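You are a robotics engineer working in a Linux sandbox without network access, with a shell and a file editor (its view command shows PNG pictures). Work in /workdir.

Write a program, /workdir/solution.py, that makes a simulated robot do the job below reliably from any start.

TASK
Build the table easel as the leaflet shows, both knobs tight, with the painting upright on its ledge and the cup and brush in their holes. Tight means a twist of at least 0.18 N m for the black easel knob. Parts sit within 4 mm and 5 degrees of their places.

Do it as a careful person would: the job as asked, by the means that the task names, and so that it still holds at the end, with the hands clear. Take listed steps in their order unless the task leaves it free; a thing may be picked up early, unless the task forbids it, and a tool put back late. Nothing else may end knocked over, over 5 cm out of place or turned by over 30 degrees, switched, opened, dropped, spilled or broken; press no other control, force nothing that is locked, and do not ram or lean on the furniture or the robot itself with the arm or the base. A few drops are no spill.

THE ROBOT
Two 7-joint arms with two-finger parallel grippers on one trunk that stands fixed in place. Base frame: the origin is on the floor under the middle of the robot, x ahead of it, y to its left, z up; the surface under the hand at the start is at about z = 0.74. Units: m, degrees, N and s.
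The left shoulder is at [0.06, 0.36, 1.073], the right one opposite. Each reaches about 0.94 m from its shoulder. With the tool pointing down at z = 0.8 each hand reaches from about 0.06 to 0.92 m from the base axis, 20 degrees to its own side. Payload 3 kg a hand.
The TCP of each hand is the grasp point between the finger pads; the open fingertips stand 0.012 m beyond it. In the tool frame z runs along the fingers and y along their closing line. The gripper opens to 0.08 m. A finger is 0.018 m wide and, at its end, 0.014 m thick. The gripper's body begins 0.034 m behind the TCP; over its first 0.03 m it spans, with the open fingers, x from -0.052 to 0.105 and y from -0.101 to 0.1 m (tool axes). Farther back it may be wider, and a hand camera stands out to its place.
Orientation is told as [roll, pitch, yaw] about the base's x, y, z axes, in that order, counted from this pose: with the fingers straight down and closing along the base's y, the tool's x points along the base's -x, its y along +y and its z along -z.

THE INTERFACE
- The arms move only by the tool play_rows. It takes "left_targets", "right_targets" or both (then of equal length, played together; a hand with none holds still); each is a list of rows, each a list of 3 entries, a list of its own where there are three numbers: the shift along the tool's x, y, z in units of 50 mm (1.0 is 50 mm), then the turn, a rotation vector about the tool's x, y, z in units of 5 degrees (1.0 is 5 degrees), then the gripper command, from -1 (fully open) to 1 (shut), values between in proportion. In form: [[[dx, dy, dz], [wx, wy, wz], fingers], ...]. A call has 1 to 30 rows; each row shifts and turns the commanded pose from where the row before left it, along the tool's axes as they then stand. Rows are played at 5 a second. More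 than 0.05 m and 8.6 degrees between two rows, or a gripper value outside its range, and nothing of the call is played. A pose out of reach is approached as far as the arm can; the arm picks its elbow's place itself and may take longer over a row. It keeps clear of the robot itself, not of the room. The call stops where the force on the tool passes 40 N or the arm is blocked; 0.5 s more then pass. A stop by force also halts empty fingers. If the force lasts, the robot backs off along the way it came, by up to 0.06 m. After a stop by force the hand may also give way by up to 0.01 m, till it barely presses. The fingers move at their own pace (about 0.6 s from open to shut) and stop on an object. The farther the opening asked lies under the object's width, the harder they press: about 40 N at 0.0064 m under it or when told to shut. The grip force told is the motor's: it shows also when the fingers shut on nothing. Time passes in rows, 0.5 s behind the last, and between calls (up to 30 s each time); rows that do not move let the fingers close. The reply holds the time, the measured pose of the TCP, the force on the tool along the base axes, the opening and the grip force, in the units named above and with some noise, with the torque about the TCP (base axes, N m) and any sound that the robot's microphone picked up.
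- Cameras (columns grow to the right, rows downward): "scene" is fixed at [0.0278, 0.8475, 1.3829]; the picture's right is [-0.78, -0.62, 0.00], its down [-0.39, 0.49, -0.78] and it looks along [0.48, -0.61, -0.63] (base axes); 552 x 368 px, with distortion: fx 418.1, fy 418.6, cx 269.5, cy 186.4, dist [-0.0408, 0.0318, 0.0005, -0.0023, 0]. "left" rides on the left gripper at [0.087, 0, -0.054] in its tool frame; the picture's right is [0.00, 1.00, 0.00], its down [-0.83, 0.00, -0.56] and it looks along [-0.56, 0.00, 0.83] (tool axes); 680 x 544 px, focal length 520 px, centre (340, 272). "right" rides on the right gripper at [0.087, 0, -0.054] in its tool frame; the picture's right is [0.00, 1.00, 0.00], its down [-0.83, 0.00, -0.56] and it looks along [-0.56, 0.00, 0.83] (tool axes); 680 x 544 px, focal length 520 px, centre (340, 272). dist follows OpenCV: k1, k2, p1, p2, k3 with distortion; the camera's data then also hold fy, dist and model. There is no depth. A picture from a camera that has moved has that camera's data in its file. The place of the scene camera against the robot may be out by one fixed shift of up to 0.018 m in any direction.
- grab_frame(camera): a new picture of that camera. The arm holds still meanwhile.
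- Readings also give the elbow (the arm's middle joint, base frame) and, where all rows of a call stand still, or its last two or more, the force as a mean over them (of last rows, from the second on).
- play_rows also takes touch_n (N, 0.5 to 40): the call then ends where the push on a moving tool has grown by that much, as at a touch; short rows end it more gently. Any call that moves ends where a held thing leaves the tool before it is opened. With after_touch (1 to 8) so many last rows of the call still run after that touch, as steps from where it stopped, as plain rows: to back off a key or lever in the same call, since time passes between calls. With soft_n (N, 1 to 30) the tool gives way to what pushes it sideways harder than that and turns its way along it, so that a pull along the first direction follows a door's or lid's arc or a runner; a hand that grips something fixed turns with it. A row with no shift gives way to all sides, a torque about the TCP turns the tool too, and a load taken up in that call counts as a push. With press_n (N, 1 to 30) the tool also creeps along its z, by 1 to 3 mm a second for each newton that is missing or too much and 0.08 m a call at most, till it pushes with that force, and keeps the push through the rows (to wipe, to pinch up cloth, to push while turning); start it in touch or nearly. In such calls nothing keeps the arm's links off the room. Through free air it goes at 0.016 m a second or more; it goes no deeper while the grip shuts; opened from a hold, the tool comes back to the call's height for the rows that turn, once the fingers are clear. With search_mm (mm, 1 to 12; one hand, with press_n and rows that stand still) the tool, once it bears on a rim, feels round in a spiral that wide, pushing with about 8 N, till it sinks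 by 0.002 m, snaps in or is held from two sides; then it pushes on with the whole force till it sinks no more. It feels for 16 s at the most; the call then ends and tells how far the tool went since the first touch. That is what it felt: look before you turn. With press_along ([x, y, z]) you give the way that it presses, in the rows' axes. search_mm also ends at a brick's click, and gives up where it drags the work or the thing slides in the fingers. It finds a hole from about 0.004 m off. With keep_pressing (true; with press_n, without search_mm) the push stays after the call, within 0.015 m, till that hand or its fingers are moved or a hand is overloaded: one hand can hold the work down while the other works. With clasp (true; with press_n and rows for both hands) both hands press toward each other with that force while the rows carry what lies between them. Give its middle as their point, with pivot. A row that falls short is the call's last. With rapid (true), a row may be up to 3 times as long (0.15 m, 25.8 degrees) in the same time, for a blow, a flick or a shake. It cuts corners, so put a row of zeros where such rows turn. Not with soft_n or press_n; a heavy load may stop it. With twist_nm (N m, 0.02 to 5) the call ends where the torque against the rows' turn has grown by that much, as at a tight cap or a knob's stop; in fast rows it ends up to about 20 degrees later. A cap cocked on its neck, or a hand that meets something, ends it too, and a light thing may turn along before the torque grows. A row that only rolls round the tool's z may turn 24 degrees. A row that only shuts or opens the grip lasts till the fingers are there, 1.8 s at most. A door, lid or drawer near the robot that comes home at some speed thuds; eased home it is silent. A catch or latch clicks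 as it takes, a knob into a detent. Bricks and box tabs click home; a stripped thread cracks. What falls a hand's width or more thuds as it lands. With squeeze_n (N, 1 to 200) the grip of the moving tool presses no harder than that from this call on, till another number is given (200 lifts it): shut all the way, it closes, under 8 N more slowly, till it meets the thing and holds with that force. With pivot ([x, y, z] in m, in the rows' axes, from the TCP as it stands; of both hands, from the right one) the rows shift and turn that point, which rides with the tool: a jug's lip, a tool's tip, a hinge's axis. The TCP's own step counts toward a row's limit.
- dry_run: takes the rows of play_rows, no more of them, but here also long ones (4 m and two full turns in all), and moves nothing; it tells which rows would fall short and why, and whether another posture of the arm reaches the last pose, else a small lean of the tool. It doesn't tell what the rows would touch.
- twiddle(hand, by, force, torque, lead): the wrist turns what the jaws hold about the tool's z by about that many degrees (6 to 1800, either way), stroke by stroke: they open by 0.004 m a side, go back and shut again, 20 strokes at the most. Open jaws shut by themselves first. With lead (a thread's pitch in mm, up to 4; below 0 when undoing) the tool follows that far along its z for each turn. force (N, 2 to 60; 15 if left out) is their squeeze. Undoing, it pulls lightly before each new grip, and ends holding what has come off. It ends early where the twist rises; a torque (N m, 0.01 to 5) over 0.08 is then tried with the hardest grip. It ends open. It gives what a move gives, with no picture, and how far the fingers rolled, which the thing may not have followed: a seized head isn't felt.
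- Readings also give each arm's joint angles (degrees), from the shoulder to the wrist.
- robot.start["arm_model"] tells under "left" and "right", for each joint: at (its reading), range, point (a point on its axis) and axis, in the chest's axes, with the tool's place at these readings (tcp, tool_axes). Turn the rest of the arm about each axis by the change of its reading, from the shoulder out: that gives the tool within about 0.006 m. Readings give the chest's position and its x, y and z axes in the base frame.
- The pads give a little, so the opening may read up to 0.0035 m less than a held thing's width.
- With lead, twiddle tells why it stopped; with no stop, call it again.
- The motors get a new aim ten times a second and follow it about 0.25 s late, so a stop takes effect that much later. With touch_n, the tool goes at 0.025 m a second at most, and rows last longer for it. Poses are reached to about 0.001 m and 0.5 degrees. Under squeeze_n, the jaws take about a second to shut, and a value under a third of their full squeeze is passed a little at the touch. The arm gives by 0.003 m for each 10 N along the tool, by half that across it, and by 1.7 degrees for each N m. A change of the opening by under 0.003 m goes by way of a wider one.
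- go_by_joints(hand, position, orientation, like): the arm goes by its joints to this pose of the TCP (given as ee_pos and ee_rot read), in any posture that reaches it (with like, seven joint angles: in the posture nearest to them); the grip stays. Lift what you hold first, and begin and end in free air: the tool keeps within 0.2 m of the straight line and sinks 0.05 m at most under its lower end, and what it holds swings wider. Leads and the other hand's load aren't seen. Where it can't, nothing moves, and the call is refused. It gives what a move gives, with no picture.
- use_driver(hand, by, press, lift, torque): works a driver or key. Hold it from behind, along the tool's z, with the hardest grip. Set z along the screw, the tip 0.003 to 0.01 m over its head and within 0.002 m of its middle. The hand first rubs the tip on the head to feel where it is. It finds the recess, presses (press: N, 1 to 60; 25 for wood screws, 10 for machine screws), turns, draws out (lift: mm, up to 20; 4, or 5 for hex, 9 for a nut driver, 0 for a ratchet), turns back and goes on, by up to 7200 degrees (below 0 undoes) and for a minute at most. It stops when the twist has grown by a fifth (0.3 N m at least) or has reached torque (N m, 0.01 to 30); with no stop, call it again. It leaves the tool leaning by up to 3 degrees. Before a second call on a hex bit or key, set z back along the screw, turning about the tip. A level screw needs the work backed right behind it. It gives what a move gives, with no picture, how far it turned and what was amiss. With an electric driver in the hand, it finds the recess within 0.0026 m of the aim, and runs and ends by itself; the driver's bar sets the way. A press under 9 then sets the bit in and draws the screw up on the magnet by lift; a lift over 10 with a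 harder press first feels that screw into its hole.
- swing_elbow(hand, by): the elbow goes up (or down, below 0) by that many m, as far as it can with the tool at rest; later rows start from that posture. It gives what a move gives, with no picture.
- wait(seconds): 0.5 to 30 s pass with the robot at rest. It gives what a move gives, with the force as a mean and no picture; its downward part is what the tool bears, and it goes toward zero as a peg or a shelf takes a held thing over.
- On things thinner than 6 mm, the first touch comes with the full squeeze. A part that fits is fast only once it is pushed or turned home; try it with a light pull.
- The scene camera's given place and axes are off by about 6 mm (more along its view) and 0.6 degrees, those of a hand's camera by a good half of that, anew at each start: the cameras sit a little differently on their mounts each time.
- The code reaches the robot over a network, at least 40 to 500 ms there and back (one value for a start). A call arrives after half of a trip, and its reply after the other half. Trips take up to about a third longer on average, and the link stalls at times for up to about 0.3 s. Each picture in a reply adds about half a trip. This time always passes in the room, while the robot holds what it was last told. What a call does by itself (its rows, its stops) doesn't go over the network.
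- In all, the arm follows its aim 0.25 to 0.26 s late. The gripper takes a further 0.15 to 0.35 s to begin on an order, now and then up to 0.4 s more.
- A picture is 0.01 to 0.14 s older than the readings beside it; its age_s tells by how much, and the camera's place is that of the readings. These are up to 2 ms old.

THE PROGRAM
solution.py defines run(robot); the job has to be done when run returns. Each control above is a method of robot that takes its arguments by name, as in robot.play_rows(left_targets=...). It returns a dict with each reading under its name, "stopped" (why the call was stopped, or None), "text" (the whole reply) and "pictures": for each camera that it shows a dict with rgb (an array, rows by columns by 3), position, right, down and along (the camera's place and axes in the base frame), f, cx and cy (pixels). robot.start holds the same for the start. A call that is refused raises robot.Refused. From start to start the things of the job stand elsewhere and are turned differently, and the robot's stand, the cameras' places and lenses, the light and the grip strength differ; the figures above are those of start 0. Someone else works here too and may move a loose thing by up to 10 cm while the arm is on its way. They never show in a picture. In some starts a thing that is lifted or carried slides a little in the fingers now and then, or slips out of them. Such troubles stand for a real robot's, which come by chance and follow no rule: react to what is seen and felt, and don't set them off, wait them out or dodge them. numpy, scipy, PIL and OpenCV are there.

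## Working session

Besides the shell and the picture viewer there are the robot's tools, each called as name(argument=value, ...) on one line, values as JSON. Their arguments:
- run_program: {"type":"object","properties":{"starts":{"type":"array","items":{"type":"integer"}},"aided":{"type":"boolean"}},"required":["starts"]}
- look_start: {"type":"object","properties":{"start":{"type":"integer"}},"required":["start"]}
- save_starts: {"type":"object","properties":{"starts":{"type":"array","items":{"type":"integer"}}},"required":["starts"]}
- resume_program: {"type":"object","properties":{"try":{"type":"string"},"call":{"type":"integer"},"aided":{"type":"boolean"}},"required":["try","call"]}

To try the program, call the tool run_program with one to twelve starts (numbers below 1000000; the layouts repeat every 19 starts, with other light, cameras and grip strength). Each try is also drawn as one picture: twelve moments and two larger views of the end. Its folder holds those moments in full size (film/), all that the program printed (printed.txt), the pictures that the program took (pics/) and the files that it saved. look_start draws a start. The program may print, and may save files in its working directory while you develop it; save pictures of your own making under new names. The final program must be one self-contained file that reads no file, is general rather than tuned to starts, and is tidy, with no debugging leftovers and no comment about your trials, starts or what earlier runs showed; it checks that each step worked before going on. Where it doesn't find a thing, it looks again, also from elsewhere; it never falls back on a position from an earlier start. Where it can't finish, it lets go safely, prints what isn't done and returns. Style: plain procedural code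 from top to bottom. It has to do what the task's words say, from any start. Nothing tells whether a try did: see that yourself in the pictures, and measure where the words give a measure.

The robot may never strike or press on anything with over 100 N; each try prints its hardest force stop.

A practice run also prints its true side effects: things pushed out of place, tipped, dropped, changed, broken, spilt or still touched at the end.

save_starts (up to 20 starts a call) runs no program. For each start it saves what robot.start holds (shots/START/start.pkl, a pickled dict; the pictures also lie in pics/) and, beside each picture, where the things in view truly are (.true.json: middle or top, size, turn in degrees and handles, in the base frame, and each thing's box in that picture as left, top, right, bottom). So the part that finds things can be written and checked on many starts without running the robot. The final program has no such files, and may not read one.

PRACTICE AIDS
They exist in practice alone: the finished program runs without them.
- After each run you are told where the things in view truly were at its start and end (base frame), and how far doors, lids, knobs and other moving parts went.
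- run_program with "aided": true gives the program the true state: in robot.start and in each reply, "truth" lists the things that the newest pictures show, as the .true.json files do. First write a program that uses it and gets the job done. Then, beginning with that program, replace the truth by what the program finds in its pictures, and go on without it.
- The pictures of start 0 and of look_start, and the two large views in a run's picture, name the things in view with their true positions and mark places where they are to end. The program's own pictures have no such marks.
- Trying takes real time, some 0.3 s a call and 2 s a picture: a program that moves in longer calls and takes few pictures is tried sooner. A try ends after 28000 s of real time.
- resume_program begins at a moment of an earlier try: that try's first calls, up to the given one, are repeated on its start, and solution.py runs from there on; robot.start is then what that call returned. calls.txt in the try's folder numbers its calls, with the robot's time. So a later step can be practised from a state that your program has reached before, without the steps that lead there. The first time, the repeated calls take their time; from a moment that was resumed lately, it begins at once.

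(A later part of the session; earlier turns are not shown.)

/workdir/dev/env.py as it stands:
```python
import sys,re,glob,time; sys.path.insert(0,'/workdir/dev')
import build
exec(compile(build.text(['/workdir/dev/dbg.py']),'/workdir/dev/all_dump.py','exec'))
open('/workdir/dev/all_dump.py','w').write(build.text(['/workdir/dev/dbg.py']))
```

```bash
cd /workdir; cat src/50_find.py dev/x_t.py dev/dbg.py dev/build.py dev/r.sh dev/brief.sh dev/x_a.py dev/x_q.py
```

```text
# ---------------------------------------------------------------- finding things

def rest(colours, rotation=None, level=0.5, turns=2, body=None, loose=(0.5, 0.5), support=6, tries=1):
    """How a kind of thing lies about: its colours, its attitude, the share of its height at which it is matched,
    how many ways round its outline looks the same, how many of its pieces count, and how far it may be tipped."""
    return {"colours": colours.split(), "rotation": np.eye(3) if rotation is None else rotation, "level": level,
            "turns": turns, "body": body, "loose": loose, "support": support * MM, "tries": tries}


RESTS = {
    "base": [rest("pale", level=0.9, support=0, loose=(0.05, 0.05))],
    "small_tray": [rest("grey black red", level=0.3, support=0, turns=4, body=1, loose=(0.1, 0.1))],
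    "long_tray": [rest("grey black dark pale", level=0.3, support=0, turns=4, body=1, loose=(0.1, 0.1))],
    "leaflet": [rest("white pale dark black grey", level=0, support=0, body=1, tries=3)],
    "ledge": [rest("dark", level=0.4, support=9, loose=(4, 2))],
    "rail": [rest("dark", level=0.8, support=8, turns=1, loose=(12, 2))],
    "upright": [rest("pale", turn(Y, -90), level=0.9, support=12, body=4)],
    "slat": [rest("pale", level=0.7, turns=1)],
    "painting": [rest("paint white", tries=3)],
    "brace": [rest("dark", body=1)],
    "peg": [rest("red", turn(Y, 90), body=1)],
    "brush": [rest("purple", level=0.4, turns=0, loose=(1, 1))],
    "cup": [rest("teal", level=0.7, support=4, turns=0, loose=(3, 3))],
    "knob": [rest(colour, level=0.7, support=4, turns=0, loose=(10, 10), tries=8) for colour in ("dim", "black")],
}

# The attitudes in which a part comes to rest after a fall.
FALLEN = {
    "upright": [np.eye(3)] + [turn(Y, -90) @ turn(Z, angle) for angle in (0, 90, 180, 270)],
    "brace": [turn(Y, 90), turn(Y, -90)],
    "peg": [turn(Y, 90), np.eye(3)],
    "ledge": [turn(X, angle) for angle in (0, -90, 90, 180)],
    "slat": [turn(X, 90)],
    "rail": [np.eye(3), turn(X, 90)],
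    "knob": [turn(X, angle) for angle in (0, 90, 180)],
    "painting": [turn(X, 90), turn(X, -90)],
    "brush": [turn(Y, 90)],
    "cup": [turn(X, angle) for angle in (0, 90, 180)],
}


def to_cells(points):
    return (points[..., :2] - MAP_CORNER)[..., ::-1] / CELL


def outline_mask(points, size, offset=(0, 0)):
    mask = np.zeros(size, np.uint8)
    cv2.fillConvexPoly(mask, cv2.convexHull(np.round(16 * (points + offset)).astype(np.int32)), 1, shift=4)
    return mask


def table_top(views):
    """Which cells of the map are table."""
    green = (colour_map(views, ["table"], state["table"]) > 0.9).astype(np.uint8)
    green = cv2.morphologyEx(green, cv2.MORPH_OPEN, np.ones((7, 7), np.uint8))
    patches = cv2.findContours(green, cv2.RETR_EXTERNAL, cv2.CHAIN_APPROX_SIMPLE)[0]
    patches = [patch for patch in patches if cv2.contourArea(patch) > 1500]
    return outline_mask(cv2.boxPoints(cv2.minAreaRect(np.vstack(patches))), green.shape)


def guesses(kind, lying, views, allowed):
    """The best matches of a thing's outline with the map of its colours, as (score, pose)."""
    corners = SHAPES[kind]["corners"] @ lying["rotation"].T
    body = np.vstack([piece["corners"] for piece in SHAPES[kind]["solids"][:lying["body"]]]) @ lying["rotation"].T
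    middle = (body.min(0) + body.max(0)) / 2 * (1, 1, 0) + corners[:, 2].min() * Z
    floor = state["table"] + lying["support"]
    plan = colour_map(views, lying["colours"], floor + lying["level"] * np.ptp(corners[:, 2]))
    rows, columns = np.nonzero(allowed)
    radius = int(np.linalg.norm((body - middle)[:, :2], axis=1).max() / CELL) + 7
    yaws = [0] if lying["turns"] == 0 else np.arange(0, 180, np.clip(200 / radius, 3, 12))
    top, left = max(0, rows.min() - 10), max(0, columns.min() - 10)
    plan = (plan * allowed)[top:rows.max() + 10, left:columns.max() + 10]
    best, best_yaw = np.full_like(plan, -1), np.zeros_like(plan)
    for yaw in yaws:
        inside = outline_mask(((body - middle) @ turn(Z, yaw).T)[:, 1::-1] / CELL, (2 * radius + 1,) * 2, (radius, radius))
        around = cv2.dilate(inside, cv2.getStructuringElement(cv2.MORPH_ELLIPSE, (11, 11))) - cv2.dilate(inside, np.ones((3, 3), np.uint8))
        score = cv2.filter2D(plan, -1, (inside / inside.sum() - 0.8 * around / around.sum()).astype(np.float32), borderType=cv2.BORDER_CONSTANT)
        best_yaw[score > best] = yaw
        best = np.maximum(best, score)
    found = []
    for _ in range(lying["tries"]):
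        row, column = np.unravel_index(best.argmax(), best.shape)
        pose = frame((*MAP_CORNER + CELL * np.array([row + top, column + left]), floor), turn(Z, float(best_yaw[row, column])))
        for quarter in range(max(1, lying["turns"])):
            found.append((best[row, column], pose @ frame(rotation=turn(Z, 360 * quarter / max(1, lying["turns"]))) @ frame(-middle, lying["rotation"])))
        cv2.circle(best, (int(column), int(row)), max(12, radius // 6), -1, -1)
    return found


def pivot_of(kind, pose):
    """The middle of a thing, with the axes turned about the vertical as the thing is."""
    flat = [axis for axis in pose[:3, :3].T if abs(axis[2]) < 0.75]
    extent = np.ptp(SHAPES[kind]["corners"] @ pose[:3, :3].T @ np.array(flat).T, axis=0)
    return frame(apply(pose, SHAPES[kind]["middle"]), turn(Z, yaw_of(flat[extent.argmax()])))


def refined(kind, pose, views, spread, others, search=True):
    move, quality, _ = fit([(kind, pose)], views, pivot_of(kind, pose), spread, others, search=search)
    return move @ pose, quality


def free_cells(without, supports):
    """The table's cells that no known thing covers, other than these kinds of supports."""
    allowed = state["top"].copy()
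    for kind, pose in parts_now(without):
        if not kind.endswith(supports):
            allowed[outline_mask(to_cells(apply(pose, SHAPES[kind]["corners"])), allowed.shape) > 0] = 0
    return allowed


def flower_share(pose, views):
    """How much more paint the views show on the painting's front than on its back."""
    points = apply(pose, np.array([(x, 0, z) for x in np.linspace(-45, 45, 7) for z in np.linspace(30, 140, 7)]) * MM)
    balance = 0.0
    for view in views:
        pixels, local = project(view, points)
        pixels = pixels[in_picture(view, pixels, local)].astype(int)
        facing = unit(points.mean(0) - camera_of(view)[:3, 3]) @ pose[:3, 1]
        balance += facing * colour_shares(view)["paint"][pixels[:, 1], pixels[:, 0]].sum(dtype=float)
    return balance


def search(name, views, within=None, fallen=False):
    """Looks for a thing on the table, or within an outline; returns its pose and how well it matches."""
    kind = kind_of(name)
    without = [name] + [part for part in state["poses"] if name == "base" and part in PLACES]
    others = [part for part in parts_now(without) if "tray" not in part[0]]
    allowed = free_cells(without, ("tray",) * (RESTS[kind][0]["support"] > 0) + ("base",) * fallen)
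    if within is not None:
        allowed &= outline_mask(to_cells(within), allowed.shape)
    lyings = RESTS[kind] + [{**lying, "rotation": rotation, "support": support, "loose": (8, 8), "turns": 2, "tries": 2}
                            for lying in RESTS[kind] for rotation in FALLEN.get(kind, []) * fallen for support in (4 * MM, 18 * MM)]
    results = [(0.0, None)]
    for lying in lyings if allowed.any() else []:
        spread = spread_of([3, 3, 4 if lying["support"] else 0.5], [*lying["loose"], 2.5])
        for score, pose in guesses(kind, lying, views, allowed):
            if score > 0.1 and (kind != "painting" or flower_share(pose, views) >= 0):
                pose, quality = refined(kind, pose, views, spread, others)
                results.append((quality * score ** 0.5, pose))
                print("   ", name, round(float(score), 2), round(quality, 2), p6(pose)) if DBG.get("verbose") else 0  #DBG
    value, pose = max(results, key=lambda result: result[0])
    return pose, value
def leaned(goal, gate, lean):
    corners = apply(gate, lead_points(goal))
    corner = frame(corners[(corners @ lean).argmax()])
    return corner @ frame(rotation=turn(np.cross(Z, lean), 1)) @ inverse(corner) @ gate, corner[:3,3]

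def st(tag, hand, cl):
    r=state['read']; B=inverse(state['poses']['base']); P=B@load_pose(hand)
    print('   %-9s corner'%tag, apply(P,cl)/MM-DBG['c0'], 'rot',p6(P)[3:], 'F',(B[:3,:3]@r[hand+'_wrist_force']).round(1), 'aim',((B@state['aim'][hand])[:3,3]-(B@tool(hand))[:3,3])/MM, 't%.0f'%r['clock'], (r['stopped'] or '')[30:60])

def trial(hand, goal, err, lean, mode, inset=3.5, over=3.5):
    B=state['poses']['base'][:3,:3]
    gate0, way = gate_of(goal); gate0=nearest_spin(goal,gate0,load_pose(hand))
    gate=shifted(gate0,B@np.r_[err,0]*MM)
    toward=B@np.sign(np.r_[lean,0]); tipped,corner=leaned(goal,gate,B@np.r_[lean,0])
    cl=apply(inverse(gate),corner); DBG['c0']=apply(inverse(state['poses']['base'])@gate0,cl)/MM
    grip=state['held'][hand][1]
    print('TRIAL',err,lean,mode)
    start=shifted(tipped,-toward*inset*MM+2*MM*Z)
    move(hand,shifted(start,5*MM*Z)@inverse(grip),0.01,3)
    settle(hand,start@inverse(grip),0.8*MM,apply(grip,cl[None])); st('start',hand,cl)
    feel(hand,-8*MM*Z,1.5); st('touch',hand,cl)
    def press(poses,**o):
        rep=call('play_rows',**{hand+'_targets':rows_to(hand,poses)},press_along=(state['aim'][hand][:3,:3].T@-Z).tolist(),**o)
        state['aim'][hand]=tool(hand)
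    if 'P' in mode:
        press(line(hand,state['aim'][hand],shifted(state['aim'][hand],toward*(inset+over)*MM),0.8*MM),press_n=2,**({'soft_n':3} if 'Q' in mode else {}))
    else: nudge(hand,toward*(inset+over)*MM,1.5*MM)
    st('slid',hand,cl)
    if 'F' in mode: feel(hand,-4*MM*Z,3); st('sunk',hand,cl)
    c=apply(load_pose(hand),cl)
    up=shifted(gate,(c-corner)@Z*Z)@inverse(grip)
    if 'S' in mode:
        up=shifted(gate,c-corner)@inverse(grip)
        press(line(hand,state['aim'][hand],up,2*MM,1.5),press_n=2,soft_n=2); st('straight',hand,cl)
        press([state['aim'][hand]]*10,press_n=5,soft_n=2); st('home',hand,cl)
    else:
        move(hand,shifted(up,toward*over*0.5*MM-2*MM*Z),2*MM,1.5,touch_n=8); st('straight',hand,cl)
        feel(hand,-20*MM*Z,5,1.5*MM); st('home',hand,cl)
    print('   RESULT depth %.1f'%(depth_of(hand,goal)/MM), tz(kind_of(goal)) if 0 else '')
    nudge(hand,Z*(depth_of(hand,goal)+0.008),3*MM); st('out',hand,cl)

def run(robot):
    restore(robot,RESUME[0])
    hand=list(state['held'])[0]
    for args in TRIALS: trial(hand,GOAL,*args)
import pickle
import warnings; warnings.simplefilter("ignore")
np.set_printoptions(precision=2,suppress=True,linewidth=200)
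def load(f):
    r=pickle.load(open(f,'rb')); h=[k for k in r['pictures'] if k!='scene'][0]
    return view_from(r['pictures'][h],h,r.get('opening',0.08))
def use_start(i):
    import types
    d=pickle.load(open('/workdir/shots/%d/start.pkl'%(i%19),'rb'))
    start_up(types.SimpleNamespace(start=d))
    return d
def draw(view,parts,others=(),z=2,crop=False,pad=25,size=None,fingers=False):
    im=view['rgb'][...,::-1].astype(np.uint8)
    px=project(view,visible_edges(view,parts,others)[0])[0] if parts else np.zeros((0,2))
    x0=y0=0
    if crop and len(px):
        c=(px.min(0)+px.max(0))/2; s=int((px.max(0)-px.min(0)).max()+2*pad); s=min(s,680)
        x0,y0=int(c[0]-s/2),int(c[1]-s/2)
        im=cv2.warpAffine(im,np.float32([[1,0,-x0],[0,1,-y0]]),(s,s)); z=(size or 480)/s
    im=cv2.resize(im,None,fx=z,fy=z,interpolation=cv2.INTER_CUBIC)
    for p in px: cv2.circle(im,tuple(int(round(v*16)) for v in ((p-(x0,y0)+0.5)*z-0.5)),14,(255,255,0),-1,cv2.LINE_AA,4)
    if fingers:
        for pose,pieces,g in view['screens'][:2]+view['screens'][4:]:
            for pc in pieces:
                for a,b in pc['edges']:
                    q=(project(view,apply(pose,[a,b]))[0]-(x0,y0)+0.5)*z
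                    cv2.line(im,tuple(q[0].astype(int).tolist()),tuple(q[1].astype(int).tolist()),(255,0,255),1)
    if crop: im=cv2.resize(im,(size or 480,size or 480))
    return np.ascontiguousarray(im[::-1,::-1])
def sheet(ims,cols,out):
    ims=list(ims)
    while len(ims)%cols: ims.append(ims[0]*0)
    cv2.imwrite(out,np.vstack([np.hstack(ims[i:i+cols]) for i in range(0,len(ims),cols)]))
def p6(T):
    return np.r_[T[:3,3]*1000,Rotation.from_matrix(T[:3,:3]).as_euler('xyz',degrees=True)]
import ctypes,builtins
cv2.setNumThreads(1)
    for _f in ('scipy_openblas_set_num_threads64_','scipy_openblas_set_num_threads','openblas_set_num_threads'):
        try: getattr(ctypes.CDLL(_l),_f)(1)
        except Exception: pass
def quiet():
    def pr(*a,**k):
        if 'file' in k: return builtins.print(*a,**k)
        with open('dev.txt','a') as f: builtins.print(*a,**k,file=f)
        if a and str(a[0]).startswith(('Not done','The easel','Stopped','GAVE')): builtins.print(*a,**k)
    globals()['print']=pr
import time; DBG={'n':0,'v':0,'t0':time.time()}
def note_call(name,arguments,reply):
    DBG['n']+=1
    r=state['read']
    with open('log.txt','a') as f:
        a={k:(len(v) if k.endswith('targets') else v) for k,v in arguments.items()}
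        f.write('%d %s %s -> %s\n'%(DBG['n'],name,a,reply.get('stopped')))
        for h in HANDS:
            if h+'_targets' in arguments or arguments.get('hand')==h:
                f.write('    %s %s F%s T%s w%.1f g%.0f q%s\n'%(h,np.array(r[h+'_ee_pos'])*1000,r[h+'_ee_rot'],r[h+'_wrist_force'],r[h+'_wrist_torque'],r[h+'_grip_width']*1000,r[h+'_gripper_force'],r[h+'_joint angles']) if 0 else '    %s %s %s F%s T%s w%.1f g%.0f q%s\n'%(h,np.array(r[h+'_ee_pos'])*1000,r[h+'_ee_rot'],r[h+'_wrist_force'],r[h+'_wrist_torque'],r[h+'_grip_width']*1000,r[h+'_gripper_force'],r[h+'_joint angles']))
    with open('texts.txt','a') as f: f.write('## %d\n%s\n'%(DBG['n'],reply.get('text')))
def keep_view(view):
    DBG['v']+=1; view['id']=DBG['v']
    d={k:v for k,v in view.items() if k not in('rgb','tone')}; d['rgb']=view['rgb'].astype(np.uint8); d['bracket']=state['bracket']; d['mount']=dict(state['mount']); d['call']=DBG['n']
    d['poses']=dict(state['poses']); d['held']=dict(state['held']); d['read']={k:v for k,v in state['read'].items() if k not in ('pictures','text','arm_model','truth')}
    pickle.dump(d,open('v%03d.pkl'%DBG['v'],'wb'))
def loadv(f,mount=False):
    d=pickle.load(open(f,'rb')); d['tone']=(1000*cv2.GaussianBlur(np.sqrt(d['rgb']+np.float32(10)),(0,0),0.7)).astype(np.uint16); state['bracket']=d['bracket']
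    if mount: state['mount']=dict(d['mount'])
    d.setdefault('size',(680,544)); d.setdefault('screens',[(d['tool']@p,FINGER,1.5*MM) for p in finger_poses(d['opening'])])
    return d
def truth_of(i):
    import json
    th={}
    for c in ['scene','left','right']:
        for t in json.load(open(f'/workdir/shots/{i%19}/pics/000_{c}.true.json'))['things']: th[(t['name'],tuple(t['centre']))]=t
    names={'easel base':'base','easel upright':'upright','easel brace':'brace','red ledge peg':'peg','easel ledge':'ledge','easel slat':'slat','easel top rail':'rail','flower painting':'painting','teal dipper':'cup','purple brush':'brush','black easel knob':'knob'}
    return [(names[t['name']],np.array(t['centre']),t['yaw'],t['tilt']) for t in th.values()]
def note_fit(views):
    for v in views:
        im=draw(v,parts_now(),z=1.5); cv2.imwrite('f%03d.jpg'%v['id'],im)
        pickle.dump({'given':v['given'],'poses':dict(state['poses']),'held':dict(state['held']),'parts':parts_now()},open('f%03d.pkl'%v['id'],'wb'))
def checkpoint(label,**extra):
    d={k:v for k,v in state.items() if k not in('robot',)}; d['read']={k:v for k,v in d['read'].items() if k!='pictures'}
    pickle.dump((d,DBG['n'],DBG['v'],extra),open('c%04d.pkl'%DBG['n'],'wb')); import time
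    print('== call %d %s t=%.0f cpu=%.0f real=%.0f rss=%d'%(DBG['n'],label,state['read']['clock'],time.process_time(),time.time()-DBG['t0'],__import__('resource').getrusage(0).ru_maxrss//1000))
def restore(robot,f):
    d,DBG['n'],DBG['v'],extra=pickle.load(open(f,'rb')); state.update(bite={h:d['read'][h+'_grip_width'] for h in HANDS},missing=set()); state.update(d); state['robot']=robot
    return extra
def status(tag,hand):
    r=state['read']; rel=inverse(state['poses']['base'])
    print('   ',tag,p6(rel@tool(hand)@state['held'][hand][1]) if hand in state['held'] else '','F',rel[:3,:3]@r[hand+'_wrist_force'],'T',rel[:3,:3]@r[hand+'_wrist_torque'],'w%.1f'%(opening(hand)/MM),'STOP' if r.get('stopped') else '',*[l for l in r['text'].split('\n') if 'sound' in l or 'hear' in l or 'search' in l])
TN={'easel base':'base','easel upright':'upright','easel brace':'brace','red ledge peg':'peg','easel ledge':'ledge','easel slat':'slat','easel top rail':'rail','flower painting':'painting','teal dipper':'cup','purple brush':'brush','black easel knob':'knob'}
def true_state(goal):
    tr=state['read'].get('truth')
    if not tr: return
    tr=tr['things'] if isinstance(tr,dict) else tr
    b=[t for t in tr if t['name']=='easel base']
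    B=frame(np.array(b[0]['centre'])-0.013*Z,turn(Z,b[0]['yaw'])) if b else state['poses']['base']
    want=apply(PLACES[goal]['pose'],SHAPES[kind_of(goal)]['middle'])
    c=[(np.linalg.norm(apply(inverse(B),t['centre'])-want),k) for k,t in enumerate(tr) if TN.get(t['name'])==kind_of(goal)]
    if c: t=tr[min(c)[1]]; print('    TRUE',goal,(apply(inverse(B),t['centre'])-want)*1000,'yaw',wrap(t['yaw']-yaw_of(B[:3,0])),'tilt',t['tilt'],'base err',p6(inverse(B)@state['poses']['base'])[[0,1,5]])
def note_dry(hand,reply):
    DBG['n']+=1
    with open('log.txt','a') as f: f.write('%d dry %s %s\n'%(DBG['n'],hand,reply['text']))
    if 'short' in reply['text']: print('    DRY',DBG['n'],reply['text'][:170])
def tz(kind):
    tr=state['read'].get('truth') or []; tr=tr['things'] if isinstance(tr,dict) else tr
    return [(t['centre'],t['yaw'],t['tilt']) for t in tr if TN.get(t['name'])==kind]
import sys,glob,re
def text(extra=None,final=False):
    s=''.join(open(f).read() for f in sorted(glob.glob('/workdir/src/*.py')))
    if final: s=''.join(l for l in s.splitlines(True) if '#DBG' not in l)
    if extra: s+='\n\n'+''.join(open(e).read()+'\n' for e in extra)
    return s
if __name__=='__main__':
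    a=sys.argv[1:]
    if a==['final']: open('/workdir/solution.py','w').write(text(final=True))
    else: open('/workdir/solution.py','w').write(text(['/workdir/dev/dbg.py']+a))
#!/bin/bash
# r.sh RUN CALL first last
cd /workdir; printf "RESUME=('/workdir/runs/%s/c%04d.pkl',%s,%s)\n" $1 $2 $3 $4 > dev/x_res.py; python3 dev/build.py dev/x_a.py dev/x_res.py ${5:-dev/x_r.py}
#!/bin/bash
# brief.sh RUN : dev.txt without the routine lines
grep -v -E "^    (view|anchor|mounts|RESYNC|stroke|slide|home)" /workdir/runs/$1/dev.txt | sed -E 's/ F \[.*w([0-9.]+)/ w\1/; s/ cpu=.*//; s/  +/ /g' | cut -c1-${2:-150}
def steps(goals):
    for goal in goals:
        if not take_step(goal): print('GAVE UP',goal); return
quiet()
```

```bash
cd /workdir; cat src/30_fit.py; cat dev/t_way.py; grep -h -E "^(upright|brace|peg|ledge|slat|rail|knob|painting|brush|cup|base)[a-z ]*:" runs/041_start*/dev.txt | sed 's/^[^:]*: //' | sort | uniq -c | sort -rn
```

```text
# ---------------------------------------------------------------- fitting a model to pictures

TONE_STEPS = 1000


def given_pose(picture):
    axes = np.column_stack([picture["right"], picture["down"], picture["along"]])
    return frame(picture["position"], Rotation.from_matrix(axes).as_matrix())


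def blank_view(hand, pose, width, mate):
    """The view of a hand's camera at a tool pose; mate is the other arm's bodies."""
    picture = state["lens"][hand]
    return {"hand": hand, "given": pose @ state["bracket"][hand], "tool": pose, "f": picture["f"],
            "centre": np.array([picture["cx"], picture["cy"]]) - 0.5, "size": np.shape(picture["rgb"])[1::-1], "opening": width,
            "screens": [(pose @ finger, FINGER, 1.5 * MM) for finger in finger_poses(width)] + [(*body, 3 * MM) for body in mate]}


def tool_pose(reply, hand):
    angles = Rotation.from_euler("xyz", reply[hand + "_ee_rot"], degrees=True).as_matrix()
    return frame(reply[hand + "_ee_pos"], angles @ DOWN)


def camera_of(view):
    return view["given"] @ state["mount"][view["hand"]]


def project(view, points):
    local = apply(inverse(camera_of(view)), points)
    return local[..., :2] / np.maximum(local[..., 2:], 1e-4) * view["f"] + view["centre"], local


def in_picture(view, pixels, local, border=3):
    return (local[..., 2] > 0.02) & (pixels > border).all(-1) & (pixels + border < view["size"]).all(-1)


def hidden(eye, points, bodies):
    """Which points are hidden from the eye by (pose, pieces, growth) bodies."""
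    blocked = np.zeros(len(points), bool)
    for pose, pieces, growth in bodies:
        back = inverse(pose)
        start = apply(back, eye)
        rays = apply(back, points) - start
        length = np.linalg.norm(rays, axis=1)
        for piece in pieces:
            offset = piece["middle"] - start
            near = offset @ offset - (rays @ offset / length) ** 2 < (piece["radius"] + abs(growth)) ** 2
            near = np.nonzero(near & ~blocked)[0]
            if len(near):
                normals = piece["planes"][:, :3]
                rate = rays[near] @ normals.T
                cross = (growth - normals @ start - piece["planes"][:, 3]) / np.where(rate == 0, 1e-12, rate)
                enter = np.maximum(np.where(rate < 0, cross, 0).max(1), 0)
                blocked[near] = enter < np.minimum(np.where(rate >= 0, cross, 1).min(1), 1)
    return blocked


def visible_edges(view, parts, others):
    """Edge points and tangents (base frame) of (kind, pose) parts that this view shows."""
    eye = camera_of(view)[:3, 3]
    points, tangents, spacing = [], [], []
    for kind, pose in parts:
        model = SHAPES[kind]
        points.append(apply(pose, model["points"]))
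        tangents.append(model["tangents"] @ pose[:3, :3].T)
        if len(model["flanks"]):
            local = apply(inverse(pose), eye)
            facing = unit(local * (1, 1, 0))
            axis, radius = model["flanks"][:, :3], model["flanks"][:, 3:]
            sine = np.minimum(radius / max(np.hypot(*local[:2]), 1e-6), 1)
            for side in (-1, 1):
                spoke = sine * facing + side * np.sqrt(1 - sine ** 2) * np.cross(Z, facing)
                points.append(apply(pose, axis + radius * spoke)[sine[:, 0] < 0.9])
                tangents.append(np.tile(pose[:3, 2], (len(points[-1]), 1)))
    points, tangents = np.vstack(points), np.vstack(tangents)
    keep = in_picture(view, *project(view, points)) & (np.abs((unit(points - eye) * tangents).sum(1)) < 0.985)
    points, tangents = points[keep], tangents[keep]
    bodies = [(pose, SHAPES[kind]["solids"], -0.15 * MM) for kind, pose in list(parts) + list(others)]
    keep = ~hidden(eye, points, bodies + view["screens"])
    return points[keep], tangents[keep]


def edge_courses(view, points, tangents):
    """For edge points: pixel, direction in the picture, pixels moved across the edge per metre, and weight."""
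    pixels, local = project(view, points)
    ahead = project(view, points + tangents * 0.5 * MM)[0] - pixels
    across = unit(ahead)[:, ::-1] * (1, -1)
    gain = np.column_stack([across, -(across * local[:, :2]).sum(1) / local[:, 2]]) * (view["f"] / local[:, 2:])
    return pixels, unit(ahead), gain @ camera_of(view)[:3, :3].T, np.minimum(1, np.linalg.norm(ahead, axis=1))


def edge_profiles(view, pixels, along, reach):
    """Contrast across each edge point at half-pixel steps."""
    across = along[:, ::-1] * (1, -1)
    steps = np.arange(-2 * reach - 1, 2 * reach + 2) / 2
    tones = 0
    for offset in (-1.5, 0, 1.5):
        grid = (pixels[:, None] + steps[:, None] * across[:, None] + offset * along[:, None]).astype(np.float32)
        tones = tones + cv2.remap(view["tone"], grid, None, cv2.INTER_LINEAR, borderMode=cv2.BORDER_REPLICATE) / np.float32(3 * TONE_STEPS)
    slope = tones[:, 2:] - tones[:, :-2]
    grey = slope.mean(-1, keepdims=True)
    return np.sqrt(grey[..., 0] ** 2 + 3 * ((slope - grey) ** 2).sum(-1))


def edge_peaks(contrast):
    """Sub-pixel places and strengths of the contrast peaks of each profile."""
    left, middle, right = contrast[:, :-2], contrast[:, 1:-1], contrast[:, 2:]
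    is_peak = (middle >= left) & (middle > right) & (middle > 0.07)
    fine = 0.5 * (left - right) / np.minimum(left - 2 * middle + right, -1e-6)
    places = (np.arange(middle.shape[1]) - (middle.shape[1] - 1) / 2 + np.clip(fine, -1, 1)) / 2
    return places, np.where(is_peak, middle ** 2 / (middle ** 2 + 0.25 ** 2), 0)


def twist_rates(points, gain, pivot):
    local, gain = apply(inverse(pivot), points), gain @ pivot[:3, :3]
    return np.hstack([gain, np.cross(local, gain)])


def best_start(contrast, rates, weight, spread):
    """Searches the whole prior for the move that puts the edge points on the most contrast."""
    rng = np.random.default_rng(0)
    pick = rng.permutation(len(rates))[:350]
    score = (contrast[pick] / (contrast[pick] + 0.4) * weight[pick, None]).astype(np.float32)
    rates, middle = rates[pick], (contrast.shape[1] - 1) / 2
    steps = np.vstack([np.zeros(6), rng.normal(size=(2500, 6)) * spread])
    for blur in (4.0, 2.5, 1.5, 1.0, 0.7):
        soft = cv2.GaussianBlur(score, (0, 0), sigmaX=blur, sigmaY=0.01)
        soft[:, [0, -1]] = 0
        index = np.clip(steps @ rates.T * 2 + middle + 0.5, 0, 2 * middle).astype(int)
        value = soft[np.arange(len(pick)), index].sum(1) / weight[pick].sum() - 0.004 * ((steps / spread) ** 2).sum(1)
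        best = steps[np.argsort(-value)[:40]]
        scatter = np.linalg.inv(rates.T @ rates / len(pick) / (0.35 * blur) ** 2 + np.diag(4 / spread ** 2))
        steps = np.vstack([best, np.repeat(best, 25, 0) + rng.normal(size=(1000, 6)) @ np.linalg.cholesky(scatter).T])
    return best[0]


def spread_of(shift_mm, turn_degrees):
    return np.r_[np.ones(3) * shift_mm * MM, np.radians(np.ones(3) * turn_degrees)]


def fit(parts, views, pivot, spread, others=(), calibrate=False, search=True):
    """Moves rigidly joined (kind, pose) parts until their edges lie on those in the views.

    spread is how far they may be off, along and about the pivot's axes. With calibrate the cameras' mounts are
    fitted too. Returns the move (base frame), the share of edge points that match, and the remaining uncertainty.
    """
    step = np.zeros(6)
    hands = [hand for hand in HANDS if calibrate and any(view["hand"] == hand for view in views)]
    prior = np.concatenate([spread] + [spread_of(4, 0.5)] * len(hands))
    stages = ([None] if search else []) + ([8.0, 5.0, 3.0] if calibrate else []) + [2.0, 1.2, 0.8]
    for scale in stages:
        move = pivot @ small_move(step) @ inverse(pivot)
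        placed = [(kind, move @ pose) for kind, pose in parts]
        reach = 36 if scale is None else int(2.5 * scale + 3)
        contrast, rates, weight = [], [], []
        for view in views:
            points, tangents = visible_edges(view, placed, others)
            if len(points):
                pixels, along, gain, share = edge_courses(view, points, tangents)
                mounts = [-twist_rates(points, gain, camera_of(view)) * (hand == view["hand"]) for hand in hands]
                contrast.append(edge_profiles(view, pixels, along, reach))
                rates.append(np.hstack([twist_rates(points, gain, shifted(pivot, pivot[:3, :3] @ step[:3]))] + mounts))
                weight.append(share)
        if sum(map(len, weight)) < 12:
            return np.eye(4), 0.0, spread
        contrast, rates, weight = np.vstack(contrast), np.vstack(rates), np.concatenate(weight)
        if scale is None:
            step = best_start(contrast, rates[:, :6], weight, spread)
            continue
        places, strength = edge_peaks(contrast)
        so_far = np.concatenate([step] + [np.r_[state["mount"][hand][:3, 3], turn_between(np.eye(4), state["mount"][hand])] for hand in hands])
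        change = np.zeros(len(prior))
        for _ in range(8):
            miss = places - (rates @ change)[:, None]
            match = strength * np.exp(-0.5 * (miss / scale) ** 2)
            chosen = np.arange(len(miss)), match.argmax(1)
            trust = match[chosen] * weight / max(1.0, 0.5 * scale) ** 2 * min(1.0, 300 / weight.sum()) ** 0.5
            normal = rates.T @ (rates * trust[:, None]) + np.diag(prior ** -2)
            change = np.linalg.solve(normal, rates.T @ (trust * places[chosen]) - so_far / prior ** 2)
        step = np.r_[step[:3] + change[:3], (Rotation.from_rotvec(change[3:6]) * Rotation.from_rotvec(step[3:])).as_rotvec()]
        for i, hand in enumerate(hands):
            state["mount"][hand] = state["mount"][hand] @ small_move(change[6 * i + 6:6 * i + 12])
    quality = (weight * (match[chosen] > 0.2)).sum() / weight.sum()
    return pivot @ small_move(step) @ inverse(pivot), quality, np.sqrt(np.diag(np.linalg.inv(normal)))[:6]

from env import *
def parts_room(hand,poses):
    poses=np.array(poses); load=state['held'].get(hand); bodies=bodies_of(parts_now(load[:1] if load else ())); mate=arm_bodies(other(hand))
    points,spare,ang=postures(hand,poses); spine=spine_points(points,poses)
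    ap=(np.linalg.norm(spine[:,5:,None]-spine_now(other(hand)),axis=-1)-ARM_SPACING)
    ld=distances(bodies+mate,carried(poses,apply(load[1],SHAPES[kind_of(load[0])]['skin'])),0.012).min(1) if load else np.ones(len(poses))*0.012
    print('pos | spin lean | finger palm mate link load spare apart')
    for p,r in zip(poses,np.column_stack([finger_room(poses,opening(hand),bodies)*1000,palm_room(poses,bodies)*1000,(distances(mate,carried(poses,PALM_SKIN[::3]),0.032,False).min(1)-0.02)*1000,
      (distances(bodies,spine[:,5:17],0.012+LINK_RADIUS).min(1)-LINK_RADIUS)*1000,ld*1000,spare,ap.min((1,2))*1000])): print((p[:3,3]*1000).round(),np.r_[spin_and_lean(p)].round(),r.round(1))
def explain(hand,end,rise=0.12):
    start=state['aim'][hand]; top=max(start[2,3],end[2,3])+rise
    c=[start,shifted(start,Z*(top-start[2,3])),shifted(end,Z*(top-end[2,3])),end]
    parts_room(hand,[start]+[p for a,b in zip(c,c[1:]) for p in line(hand,a,b,0.06,30)])
if __name__=='__main__':
    ex=restore(None,'../runs/'+sys.argv[1]); explain(ex['hand'],ex['end'])
     15 the brace does not go in
     11 the upright does not go in
     10 the right hand finds no place to look from
      3 the peg is not where it was
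      3 the knob does not catch on its stud
      2 the slat is not where it was
      1 the knob is not where it was
      1 the brace slipped out of the fingers
      1 the base is not where it was
      1 no grip suits the slat
```

```bash
cd /workdir/dev; export OMP_NUM_THREADS=1 OPENBLAS_NUM_THREADS=1; python3 t_way.py 041_start2/c0542.pkl; ./brief.sh 041_start2 | tail -22; ./brief.sh 041_start16 | tail -32; df -h /workdir | tail -1; du -sh /workdir/runs
```

```text
pos | spin lean | finger palm mate link load spare apart
[306. 177. 862.] [179. -23. -20.   0.] [12.   5.6 12.  12.  12.  51.  -0.1]
[306. 177. 919.] [179. -23. -20.   0.] [12.  12.  12.  12.  12.  48.4 -0.6]
[306. 177. 977.] [179. -23. -20.   0.] [12.  12.  12.  12.  12.  46.1 14.4]
[ 306.  177. 1034.] [179. -23. -20.   0.] [12.  12.  12.  12.  12.  44.4 33.1]
[ 306.  177. 1091.] [179. -23. -20.   0.] [12.  12.  12.  12.  12.  43.5 57.5]
[ 306.  177. 1148.] [179. -23. -20.   0.] [12.  12.  12.  12.  12.  43.4 67.6]
[ 306.  177. 1206.] [179. -23. -20.   0.] [12.  12.  12.  12.  12.  42.9 59. ]
[ 306.  177. 1263.] [179. -23. -20.   0.] [12.  12.  12.  12.  12.  30.2 63. ]
[ 306.  177. 1320.] [179. -23. -20.   0.] [12.  12.  12.  12.  12.   8.1 80. ]
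[ 308.  120. 1320.] [167. -22. -19.   0.] [ 12.   12.   12.   12.   12.   35.  127.8]
[ 310.   63. 1320.] [155. -20. -17.   0.] [ 12.   12.   12.   12.   12.   33.1 176.4]
[ 313.    6. 1320.] [143. -19. -16.   0.] [ 12.   12.   12.   12.   12.   33.4 225.4]
[ 315.  -51. 1320.] [131. -17. -15.   0.] [ 12.   12.   12.   12.   12.   38.9 275.8]
[ 317. -109. 1320.] [119. -16. -13.   0.] [ 12.   12.   12.   12.   12.   39.9 328.9]
[ 319. -166. 1320.] [107. -14. -12.   0.] [ 12.   12.   12.   12.   12.   33.3 384.1]
[ 322. -223. 1320.] [ 95. -12. -11.   0.] [ 12.   12.   12.   12.   12.   28.3 435.5]
[ 324. -280. 1320.] [ 83. -11.  -9.   0.] [ 12.   12.   12.   12.   12.   24.9 479.3]
[ 326. -337. 1320.] [72. -9. -8.  0.] [ 12.   12.   12.   12.   12.   23.4 509.8]
[ 329. -394. 1320.] [60. -8. -7.  0.] [ 12.   12.   12.   12.   12.   24.  524.2]
[ 331. -451. 1320.] [48. -6. -5.  0.] [ 12.   12.   12.   12.   12.   26.6 520.6]
[ 333. -509. 1320.] [36. -5. -4.  0.] [ 12.   12.   12.   12.   12.   31.  514.1]
[ 335. -566. 1320.] [24. -3. -3.  0.] [ 12.   12.   12.   12.   12.   36.9 515.2]
[ 338. -623. 1320.] [12. -2. -1.  0.] [ 12.   12.   12.   12.   12.   44.1 525.1]
[ 340. -680. 1320.] [0. 0. 0. 0.] [ 12.   12.   12.   12.   12.   49.1 543.4]
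[ 340. -680. 1260.] [0. 0. 0. 0.] [ 12.   12.   12.   12.   12.   49.3 535.8]
[ 340. -680. 1200.] [0. 0. 0. 0.] [ 12.   12.   12.   12.   12.   45.4 531.9]
 seat 0.7 mm 2.4 deg
== call 454 done brace right t=778
 look_at peg 1 0.91 [ 0.18 1.05 -0.28 0. -1.05 -0.57]
 plan 5.5 peg 1 right [ 10. 0. -16.6 0. -70. 0. ] drop 0
 last look 0.94 [-0.65 2.26 -2.03]
 pick peg 1 width 19.8 [ 0.27 0.35 0.21 -0.34 0.01 0.09] dz 0.1 2.0
peg left: the peg is not where it was
== call 475 trouble t=816
 find peg 1 0.89 [ 375.78 -74.24 753.02 -176.94 89.86 93.15] [([0.376, -0.073, 0.753], 0.0, 90), ([0.376, -0.155, 0.753], 180.0, 90)]
 look_at peg 1 0.86 [-0.64 1.11 0.85 -0. 0.26 -0.06]
 plan 4.3 peg 1 right [ 10. 0. -16.6 0. -70. 0. ] drop 0
 last look 0.94 [ 0.18 1.08 -2.88]
 pick peg 1 width 12.8 [ 0.09 0.07 -0.76 -0.11 0.2 0.32] dz -0.1 3.25
 refit upright left 0.96 [-0.33 -0.15 -0. 0.02 0.1 -0.9 ]
 load peg 1 0.88 [ 0.73 0.59 1.04 -0.1 -2.05 0.29] [0.45 0.39 0.37 0.97 1.09 0.93]
 hop [0. 0.] [-114.61 21.53 60.6 90.15 -67.63 88.98] w12.8 STOP
 hop [0. 0.] [-109.47 22.41 61.8 90.15 -67.63 88.98] w12.8 
peg left: the right hand finds no place to look from
== call 537 trouble t=926
== call 542 no way t=966
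Stopped: there is no clear way back for the right hand
Not done: peg left, peg right, ledge placed, slat low, slat middle, slat high, rail placed, knob left, knob right, painting placed, brush placed, cup 
slat middle: the slat is not where it was
== call 808 trouble t=1233
 find slat 2 0.87 [377.38 82.35 743.77 90.4 -0.04 -0.91] [([0.535, 0.201, 0.842], 2.0, 0), ([0.377, 0.064, 0.743], -1.0, 90), ([0.571, -0.062, 0.765],
 look_at slat 3 0.97 [ 0.37 0.12 -0.52 0.19 -0.26 -0.11]
 plan 4.4 slat 3 right [ 71. 0. 36. 180. -20. 180.] relay drop 0
 last look 1.00 [-0.44 -0.27 0.74]
 pick slat 3 width 5.3 [-0.33 -0.35 -0.27 0.09 0.21 0.04] dz 0.0 0.0
 put_down slat 3 [ 0.68 -0.58 -0.71 -0.29 -0.41 -0.03]
== call 846 relay slat middle t=1304
 look_at slat 3 0.95 [-0.81 1.23 0.3 0.53 0.1 -0.22]
 plan 0.3 slat 3 right [-15. 0. 39. 180. -20. 180.] drop 0
 last look 1.00 [ 0.61 1.05 -0.54]
 pick slat 3 width 4.8 [ 0.44 -0. 0.09 0.03 0.1 0.03] dz 0.0 0.0
 refit upright left 0.93 [-0.51 0.04 -0. -0.29 -0.47 0.12]
 refit upright right 0.97 [ 0.59 -1.19 0.01 -0.26 0.26 1.56]
 load slat 3 0.95 [-2.44 0.43 0.3 -2.22 0.25 -1.09] [0.15 0.42 0.17 0.4 0.15 0.35]
 hop [0. 0.] [ -2.56 23.06 207.02 -0.27 2.74 179.79] w4.9 STOP
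 hop [0. 0.] [ -2.03 23.24 206.94 -0.27 2.64 179.79] w4.9 STOP
 hop [0.7 0. ] [ -1.33 23.11 206.84 -0.27 2.64 179.79] w4.9 STOP
 hop [-0.7 0. ] [ -2.08 22.28 202.92 -0.18 2.73 179.76] w4.9 
 hop [0. 0.] [ -1.66 23.47 200.79 -0.17 2.83 179.76] w4.9 STOP
 hop [0. 0.] [ -2.57 22.3 195.42 -0.18 2.73 179.76] w4.9 
 refit slat middle 0.64 [ -1.2 2.2 46.78 -1.83 0.29 -179.86]
 TRUE slat middle [ 0.77 -0.01 0.5 ] yaw -180.0 tilt 1 base err [ 0.48 -1.16 -0.45]
 seat 46.8 mm 1.9 deg
slat middle: the slat is not where it was
== call 930 trouble t=1414
 find slat middle astray 0.47 [570.01 268.78 763.55 105.12 4.37 2.47] [([0.535, 0.202, 0.842], 2.0, 1), ([0.377, 0.064, 0.743], -1.0, 90), ([0.535, 0.
 look_at slat 2 0.96 [ 0.41 1.4 -1.2 -0.99 0.03 -0.05]
slat middle: no grip suits the slat
== call 952 trouble t=1451
Not done: slat middle, slat high, rail placed, knob left, knob right, painting placed, brush placed, cup placed
/dev/vda        252G  4.8G   77G   6% /
3.3G	/workdir/runs
```

```bash
cd /workdir/dev; ./brief.sh 041_start16 260 | grep -n -B14 -m1 "slat middle: the slat is not" ; grep -n "relay slat middle" ../runs/041_start16/dev.txt; awk '$1>=775 && $1<=808 {p=1} $1>808 && $1<2000 {p=0} p' ../runs/041_start16/log.txt | cut -c1-220 | head -80
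```

```text
146- load slat 1 0.93 [-1.35 0.04 -1.17 -1.31 0.34 -1.2 ] [0.14 0.44 0.17 0.42 0.15 0.36]
147- hop [0. 0.] [ -2.69 22.86 202.58 -0. 2.31 -179.8 ] w5.1 
148- hop [0. 0.] [ -2.76 22.71 195.91 -0. 2.21 180. ] w5.1 
149- refit slat low 1.00 [ -0.7 0.92 0.45 -0.98 0.41 -179.89]
150- TRUE slat low [ 0.73 -1.01 0.5 ] yaw 0.0 tilt 0 base err [ 1.39 -2.06 -0.08]
151- seat 1.1 mm 1.1 deg
152-== call 779 done slat low t=1181
153- look_at slat 2 0.90 [-0.04 0.04 -0.25 -0.49 -0.11 -0.07]
154- plan 4.4 slat 2 right [-71. 0. 36. 180. -20. 0.] relay drop 0
155- last look 1.00 [-0.59 0.02 0.13]
156- pick slat 2 width 5.1 [ 0.12 -0.72 0.03 -0.18 -0.09 -0.07] dz 0.0 0.0
157- put_down slat 2 [-0.12 0.12 -0.79 -0.25 -0.1 -0.13]
158-== call 802 relay slat middle t=1225
159- look_at slat 2 0.39 [ 0.28 -2.92 0.61 5.85 -1.15 -6.4 ]
160:slat middle: the slat is not where it was
286:== call 802 relay slat middle t=1225 cpu=99 real=1455 rss=267
300:== call 846 relay slat middle t=1304 cpu=111 real=1535 rss=267
775 play_rows {'right_targets': 15} -> None
    right [520.2 166.4 968. ] [-0.1, 4.2, 71.8] F[-0.5, 0.6, 0.1] T[-0.04, -0.02, 0.02] w18.1 g0 q[7.1, 54.1, 63.3, 80.4, -48.6, 79.1, 1.1]
776 grab_frame {'camera': 'right'} -> None
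777 dry right every row is in reach
778 play_rows {'right_targets': 23} -> None
    right [486.8 242.2 962.7] [23.2, 12.4, -112.5] F[0.4, 0.2, 0.5] T[0.04, 0.01, 0.0] w18.1 g0 q[11.2, 57.6, 68.6, 88.2, -82.7, 72.1, -148.8]
779 grab_frame {'camera': 'right'} -> None
780 dry right every row is in reach
781 play_rows {'right_targets': 10} -> None
    right [544.   28.2 913.8] [29.9, 4.9, -159.5] F[0.2, 0.6, 0.0] T[0.03, -0.01, -0.04] w18.1 g0 q[-3.9, 50.4, 64.4, 99.5, -70.2, 87.9, -117.5]
782 grab_frame {'camera': 'right'} -> None
783 dry right every row is in reach
784 play_rows {'right_targets': 29} -> None
    right [454.4 -31.8 923.6] [0.0, -5.8, -24.0] F[0.1, 0.0, -0.8] T[0.0, 0.04, -0.01] w18.1 g0 q[-24.6, 14.9, 64.9, 134.7, -29.7, 40.1, 86.4]
785 grab_frame {'camera': 'right'} -> None
786 play_rows {'right_targets': 1} -> None
    right [454.3 -31.6 923.7] [-0.1, -5.8, -23.7] F[0.5, 1.1, -0.3] T[-0.04, 0.07, 0.01] w30.3 g0 q[-24.6, 15.0, 64.9, 134.6, -29.8, 40.2, 86.1]
787 dry right every row is in reach
788 play_rows {'right_targets': 18} -> None
    right [518.6   4.9 822.3] [-0.5, 20.1, 94.9] F[-0.6, 0.3, -0.2] T[-0.01, -0.05, 0.02] w30.3 g0 q[-5.3, 52.1, 55.8, 104.9, -61.0, 73.1, -16.3]
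789 play_rows {'right_targets': 1} -> None
    right [519.6   4.9 822.1] [-0.5, 19.9, 94.8] F[-0.5, 0.4, 1.5] T[-0.03, -0.01, 0.0] w30.3 g0 q[-5.3, 52.1, 55.8, 104.8, -61.0, 73.0, -16.3]
790 grab_frame {'camera': 'right'} -> None
791 play_rows {'right_targets': 9, 'touch_n': 5} -> None
    right [520.2   4.3 788. ] [-0.5, 20.0, 94.8] F[-0.1, -0.4, 0.0] T[0.0, 0.0, 0.02] w30.3 g0 q[-3.3, 55.0, 52.6, 103.7, -63.2, 70.7, -15.2]
792 play_rows {'right_targets': 8, 'touch_n': 3} -> None
    right [520.9   5.2 783.7] [-0.5, 19.9, 94.8] F[0.2, -0.3, 0.0] T[0.02, 0.0, 0.01] w30.3 g0 q[-2.9, 55.5, 52.2, 103.3, -63.4, 70.5, -15.1]
793 play_rows {'right_targets': 1} -> None
    right [520.5   4.  782.6] [-0.5, 19.9, 94.8] F[0.0, -0.5, -0.1] T[0.0, 0.02, 0.0] w30.3 g0 q[-3.0, 55.4, 52.1, 103.6, -63.5, 70.2, -15.1]
794 play_rows {'right_targets': 1} -> None
    right [520.5   4.1 782.6] [-0.5, 19.9, 94.8] F[-0.1, -0.3, -0.5] T[0.01, 0.05, -0.01] w5.1 g44 q[-3.0, 55.5, 52.1, 103.6, -63.5, 70.3, -15.1]
795 play_rows {'right_targets': 6} -> None
    right [519.    4.7 823.2] [-0.5, 19.9, 94.8] F[0.1, -0.4, -0.9] T[0.03, 0.01, 0.01] w5.1 g44 q[-5.4, 51.9, 55.8, 105.0, -60.8, 72.9, -16.3]
796 dry right every row is in reach
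797 play_rows {'right_targets': 13} -> None
    right [308.9  45.  797.1] [0.3, 19.8, -174.8] F[-0.2, 0.9, 0.3] T[-0.01, 0.01, -0.01] w5.1 g44 q[-8.7, 46.2, 64.8, 138.5, -94.8, 52.3, -57.6]
798 play_rows {'right_targets': 1} -> None
    right [309.6  44.3 796.5] [0.3, 19.7, -174.9] F[-0.3, -0.1, -0.5] T[0.0, -0.01, 0.0] w5.1 g44 q[-8.8, 46.2, 64.7, 138.5, -94.9, 52.2, -57.6]
799 play_rows {'right_targets': 4, 'touch_n': 3} -> None
    right [308.2  44.6 782.2] [0.3, 19.7, -174.8] F[0.0, 0.6, -0.7] T[0.02, 0.02, 0.02] w5.1 g44 q[-6.8, 47.7, 62.4, 137.7, -97.0, 52.2, -56.2]
800 play_rows {'right_targets': 21, 'touch_n': 2} -> stopped in row 12 (right hand): the force on the tool changed by as much as was asked; the commanded pose now lies on the row's line, as far along as the tool got
    right [308.9  43.7 776.7] [0.3, 19.9, -174.9] F[1.0, -0.2, 0.8] T[0.03, -0.13, 0.02] w5.1 g44 q[-6.3, 48.1, 61.4, 137.5, -98.0, 52.1, -55.5]
801 play_rows {'right_targets': 1} -> None
    right [308.9  43.7 776.7] [0.3, 19.9, -174.9] F[0.0, 0.0, 0.5] T[-0.01, -0.03, 0.01] w30.1 g0 q[-6.2, 48.1, 61.4, 137.5, -98.0, 52.1, -55.5]
802 play_rows {'right_targets': 6} -> None
    right [310.   44.5 827.3] [0.3, 19.9, -174.9] F[0.6, -0.2, -0.2] T[0.0, -0.01, -0.02] w30.1 g0 q[-12.3, 41.6, 69.4, 140.1, -89.3, 51.2, -60.6]
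803 dry right every row is in reach
804 play_rows {'right_targets': 7} -> None
    right [445.   97.4 915.9] [-0.1, -6.4, -143.9] F[-1.6, 0.3, -0.6] T[-0.01, 0.0, 0.01] w30.1 g0 q[-12.7, 58.3, 76.4, 106.7, -56.5, 74.1, -132.6]
805 grab_frame {'camera': 'right'} -> None
806 dry right every row is in reach
807 play_rows {'right_targets': 9} -> None
    right [443.6   5.1 917.8] [0.1, -5.8, 143.8] F[0.5, -0.8, -0.1] T[-0.01, 0.03, -0.02] w30.1 g0 q[-33.3, 44.7, 78.7, 126.8, -48.3, 55.5, -69.2]
808 grab_frame {'camera': 'right'} -> None
```

```bash
cd /workdir/dev; cat ed.py env.py; grep -h -E "^    (painting|leaflet)" ../runs/041_start*/dev.txt | cut -c1-100; grep -E "find painting" ../runs/041_start*/dev.txt | cut -c1-260; cat t_sv.py | head -40
```

```text
def sub(f,a,b,cnt=1):
    f='/workdir/src/'+[x for x in __import__('os').listdir('/workdir/src') if x.startswith(f)][0] if len(f)==2 else f
    s=open(f).read(); assert a in s,(f,a); open(f,'w').write(s.replace(a,b) if cnt==0 else s.replace(a,b,cnt))
def redef(f,name,new):
    """replace top-level def `name` by new text"""
    import re
    f='/workdir/src/'+[x for x in __import__('os').listdir('/workdir/src') if x.startswith(f)][0]
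    s=open(f).read(); a=s.index('\ndef %s('%name)+1
    m=re.search(r'\n\n\n|\n*\Z',s[a:]); b=a+m.start()
    open(f,'w').write(s[:a]+new.strip('\n')+s[b:] if new.strip() else s[:a]+s[b:].lstrip('\n'))
import sys,re,glob,time; sys.path.insert(0,'/workdir/dev')
import build
exec(compile(build.text(['/workdir/dev/dbg.py']),'/workdir/dev/all_dump.py','exec'))
open('/workdir/dev/all_dump.py','w').write(build.text(['/workdir/dev/dbg.py']))
    leaflet 0.48 [773.31 218.92 742.06  -0.39  -0.11 -91.2 ]
    painting 0.38 [ 619.07 -210.87  740.58    1.68   -0.83  -90.12]
    leaflet 0.43 [718.16 220.23 743.84  -1.    -0.02 -84.82]
    painting 0.47 [618.65 -58.75 748.51   0.61  -0.   -82.78]
    leaflet 0.44 [ 673.39  140.73  744.48   -1.27   -0.09 -104.83]
    painting 0.43 [ 567.28 -113.82  742.33    0.13   -0.01  -87.38]
    leaflet 0.42 [683.66 279.2  744.26  -1.12  -0.13 -92.61]
    painting 0.41 [619.3  -14.56 741.52   0.46  -0.43 -84.78]
    leaflet 0.49 [761.76 237.13 742.06  -0.28   0.03 -90.86]
../runs/041_start10/dev.txt:    find painting 0.27 [ 523.78 -212.4   743.84   -1.67   -0.07   90.06] [([0.62, -0.215, 0.821], -90.0, 0)]
../runs/041_start10/dev.txt:    find painting 0.26 [894.02 641.31 749.16   0.28  -0.06   0.17] [([0.62, -0.215, 0.821], -90.0, 0)]
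from env import *
import resource,cProfile,pstats
run=sys.argv[1]; i=int(run.split('start')[1])
print('import',time.process_time(),resource.getrusage(0).ru_maxrss//1000)
use_start(i); vs=[loadv(f) for f in sorted(glob.glob(f'../runs/{run}/v*.pkl'))[:16]]
def f():
    views=vs[:8]; state['top']=table_top(views)
    for name in KIT:
        boxed = kind_of(name) in ("slat", "painting", "brace", "peg", "brush")
        DBG['verbose']=name in sys.argv[2:]
        pose, value = search(name, views, apply(state["poses"]["small_tray"], SHAPES["small_tray"]["corners"]) if boxed else None)
        state["poses"][name] = pose; print(name,'%.2f'%value,end='; ')
        if name == "base": calibrate(views)
    print('search',time.process_time(),resource.getrusage(0).ru_maxrss//1000)
    calibrate(vs)
    for name in KIT[1:]:
        kind = kind_of(name)
        state["poses"][name], _ = refined(kind, state["poses"][name], vs, spread_of(2, [*RESTS[kind][0]["loose"], 1.5]), parts_now([name]))
if 'prof' in sys.argv: cProfile.run('f()','/tmp/p'); pstats.Stats('/tmp/p').sort_stats('tottime').print_stats(12)
else: f()
print('end',time.process_time(),resource.getrusage(0).ru_maxrss//1000,time.time()-DBG['t0'])
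```

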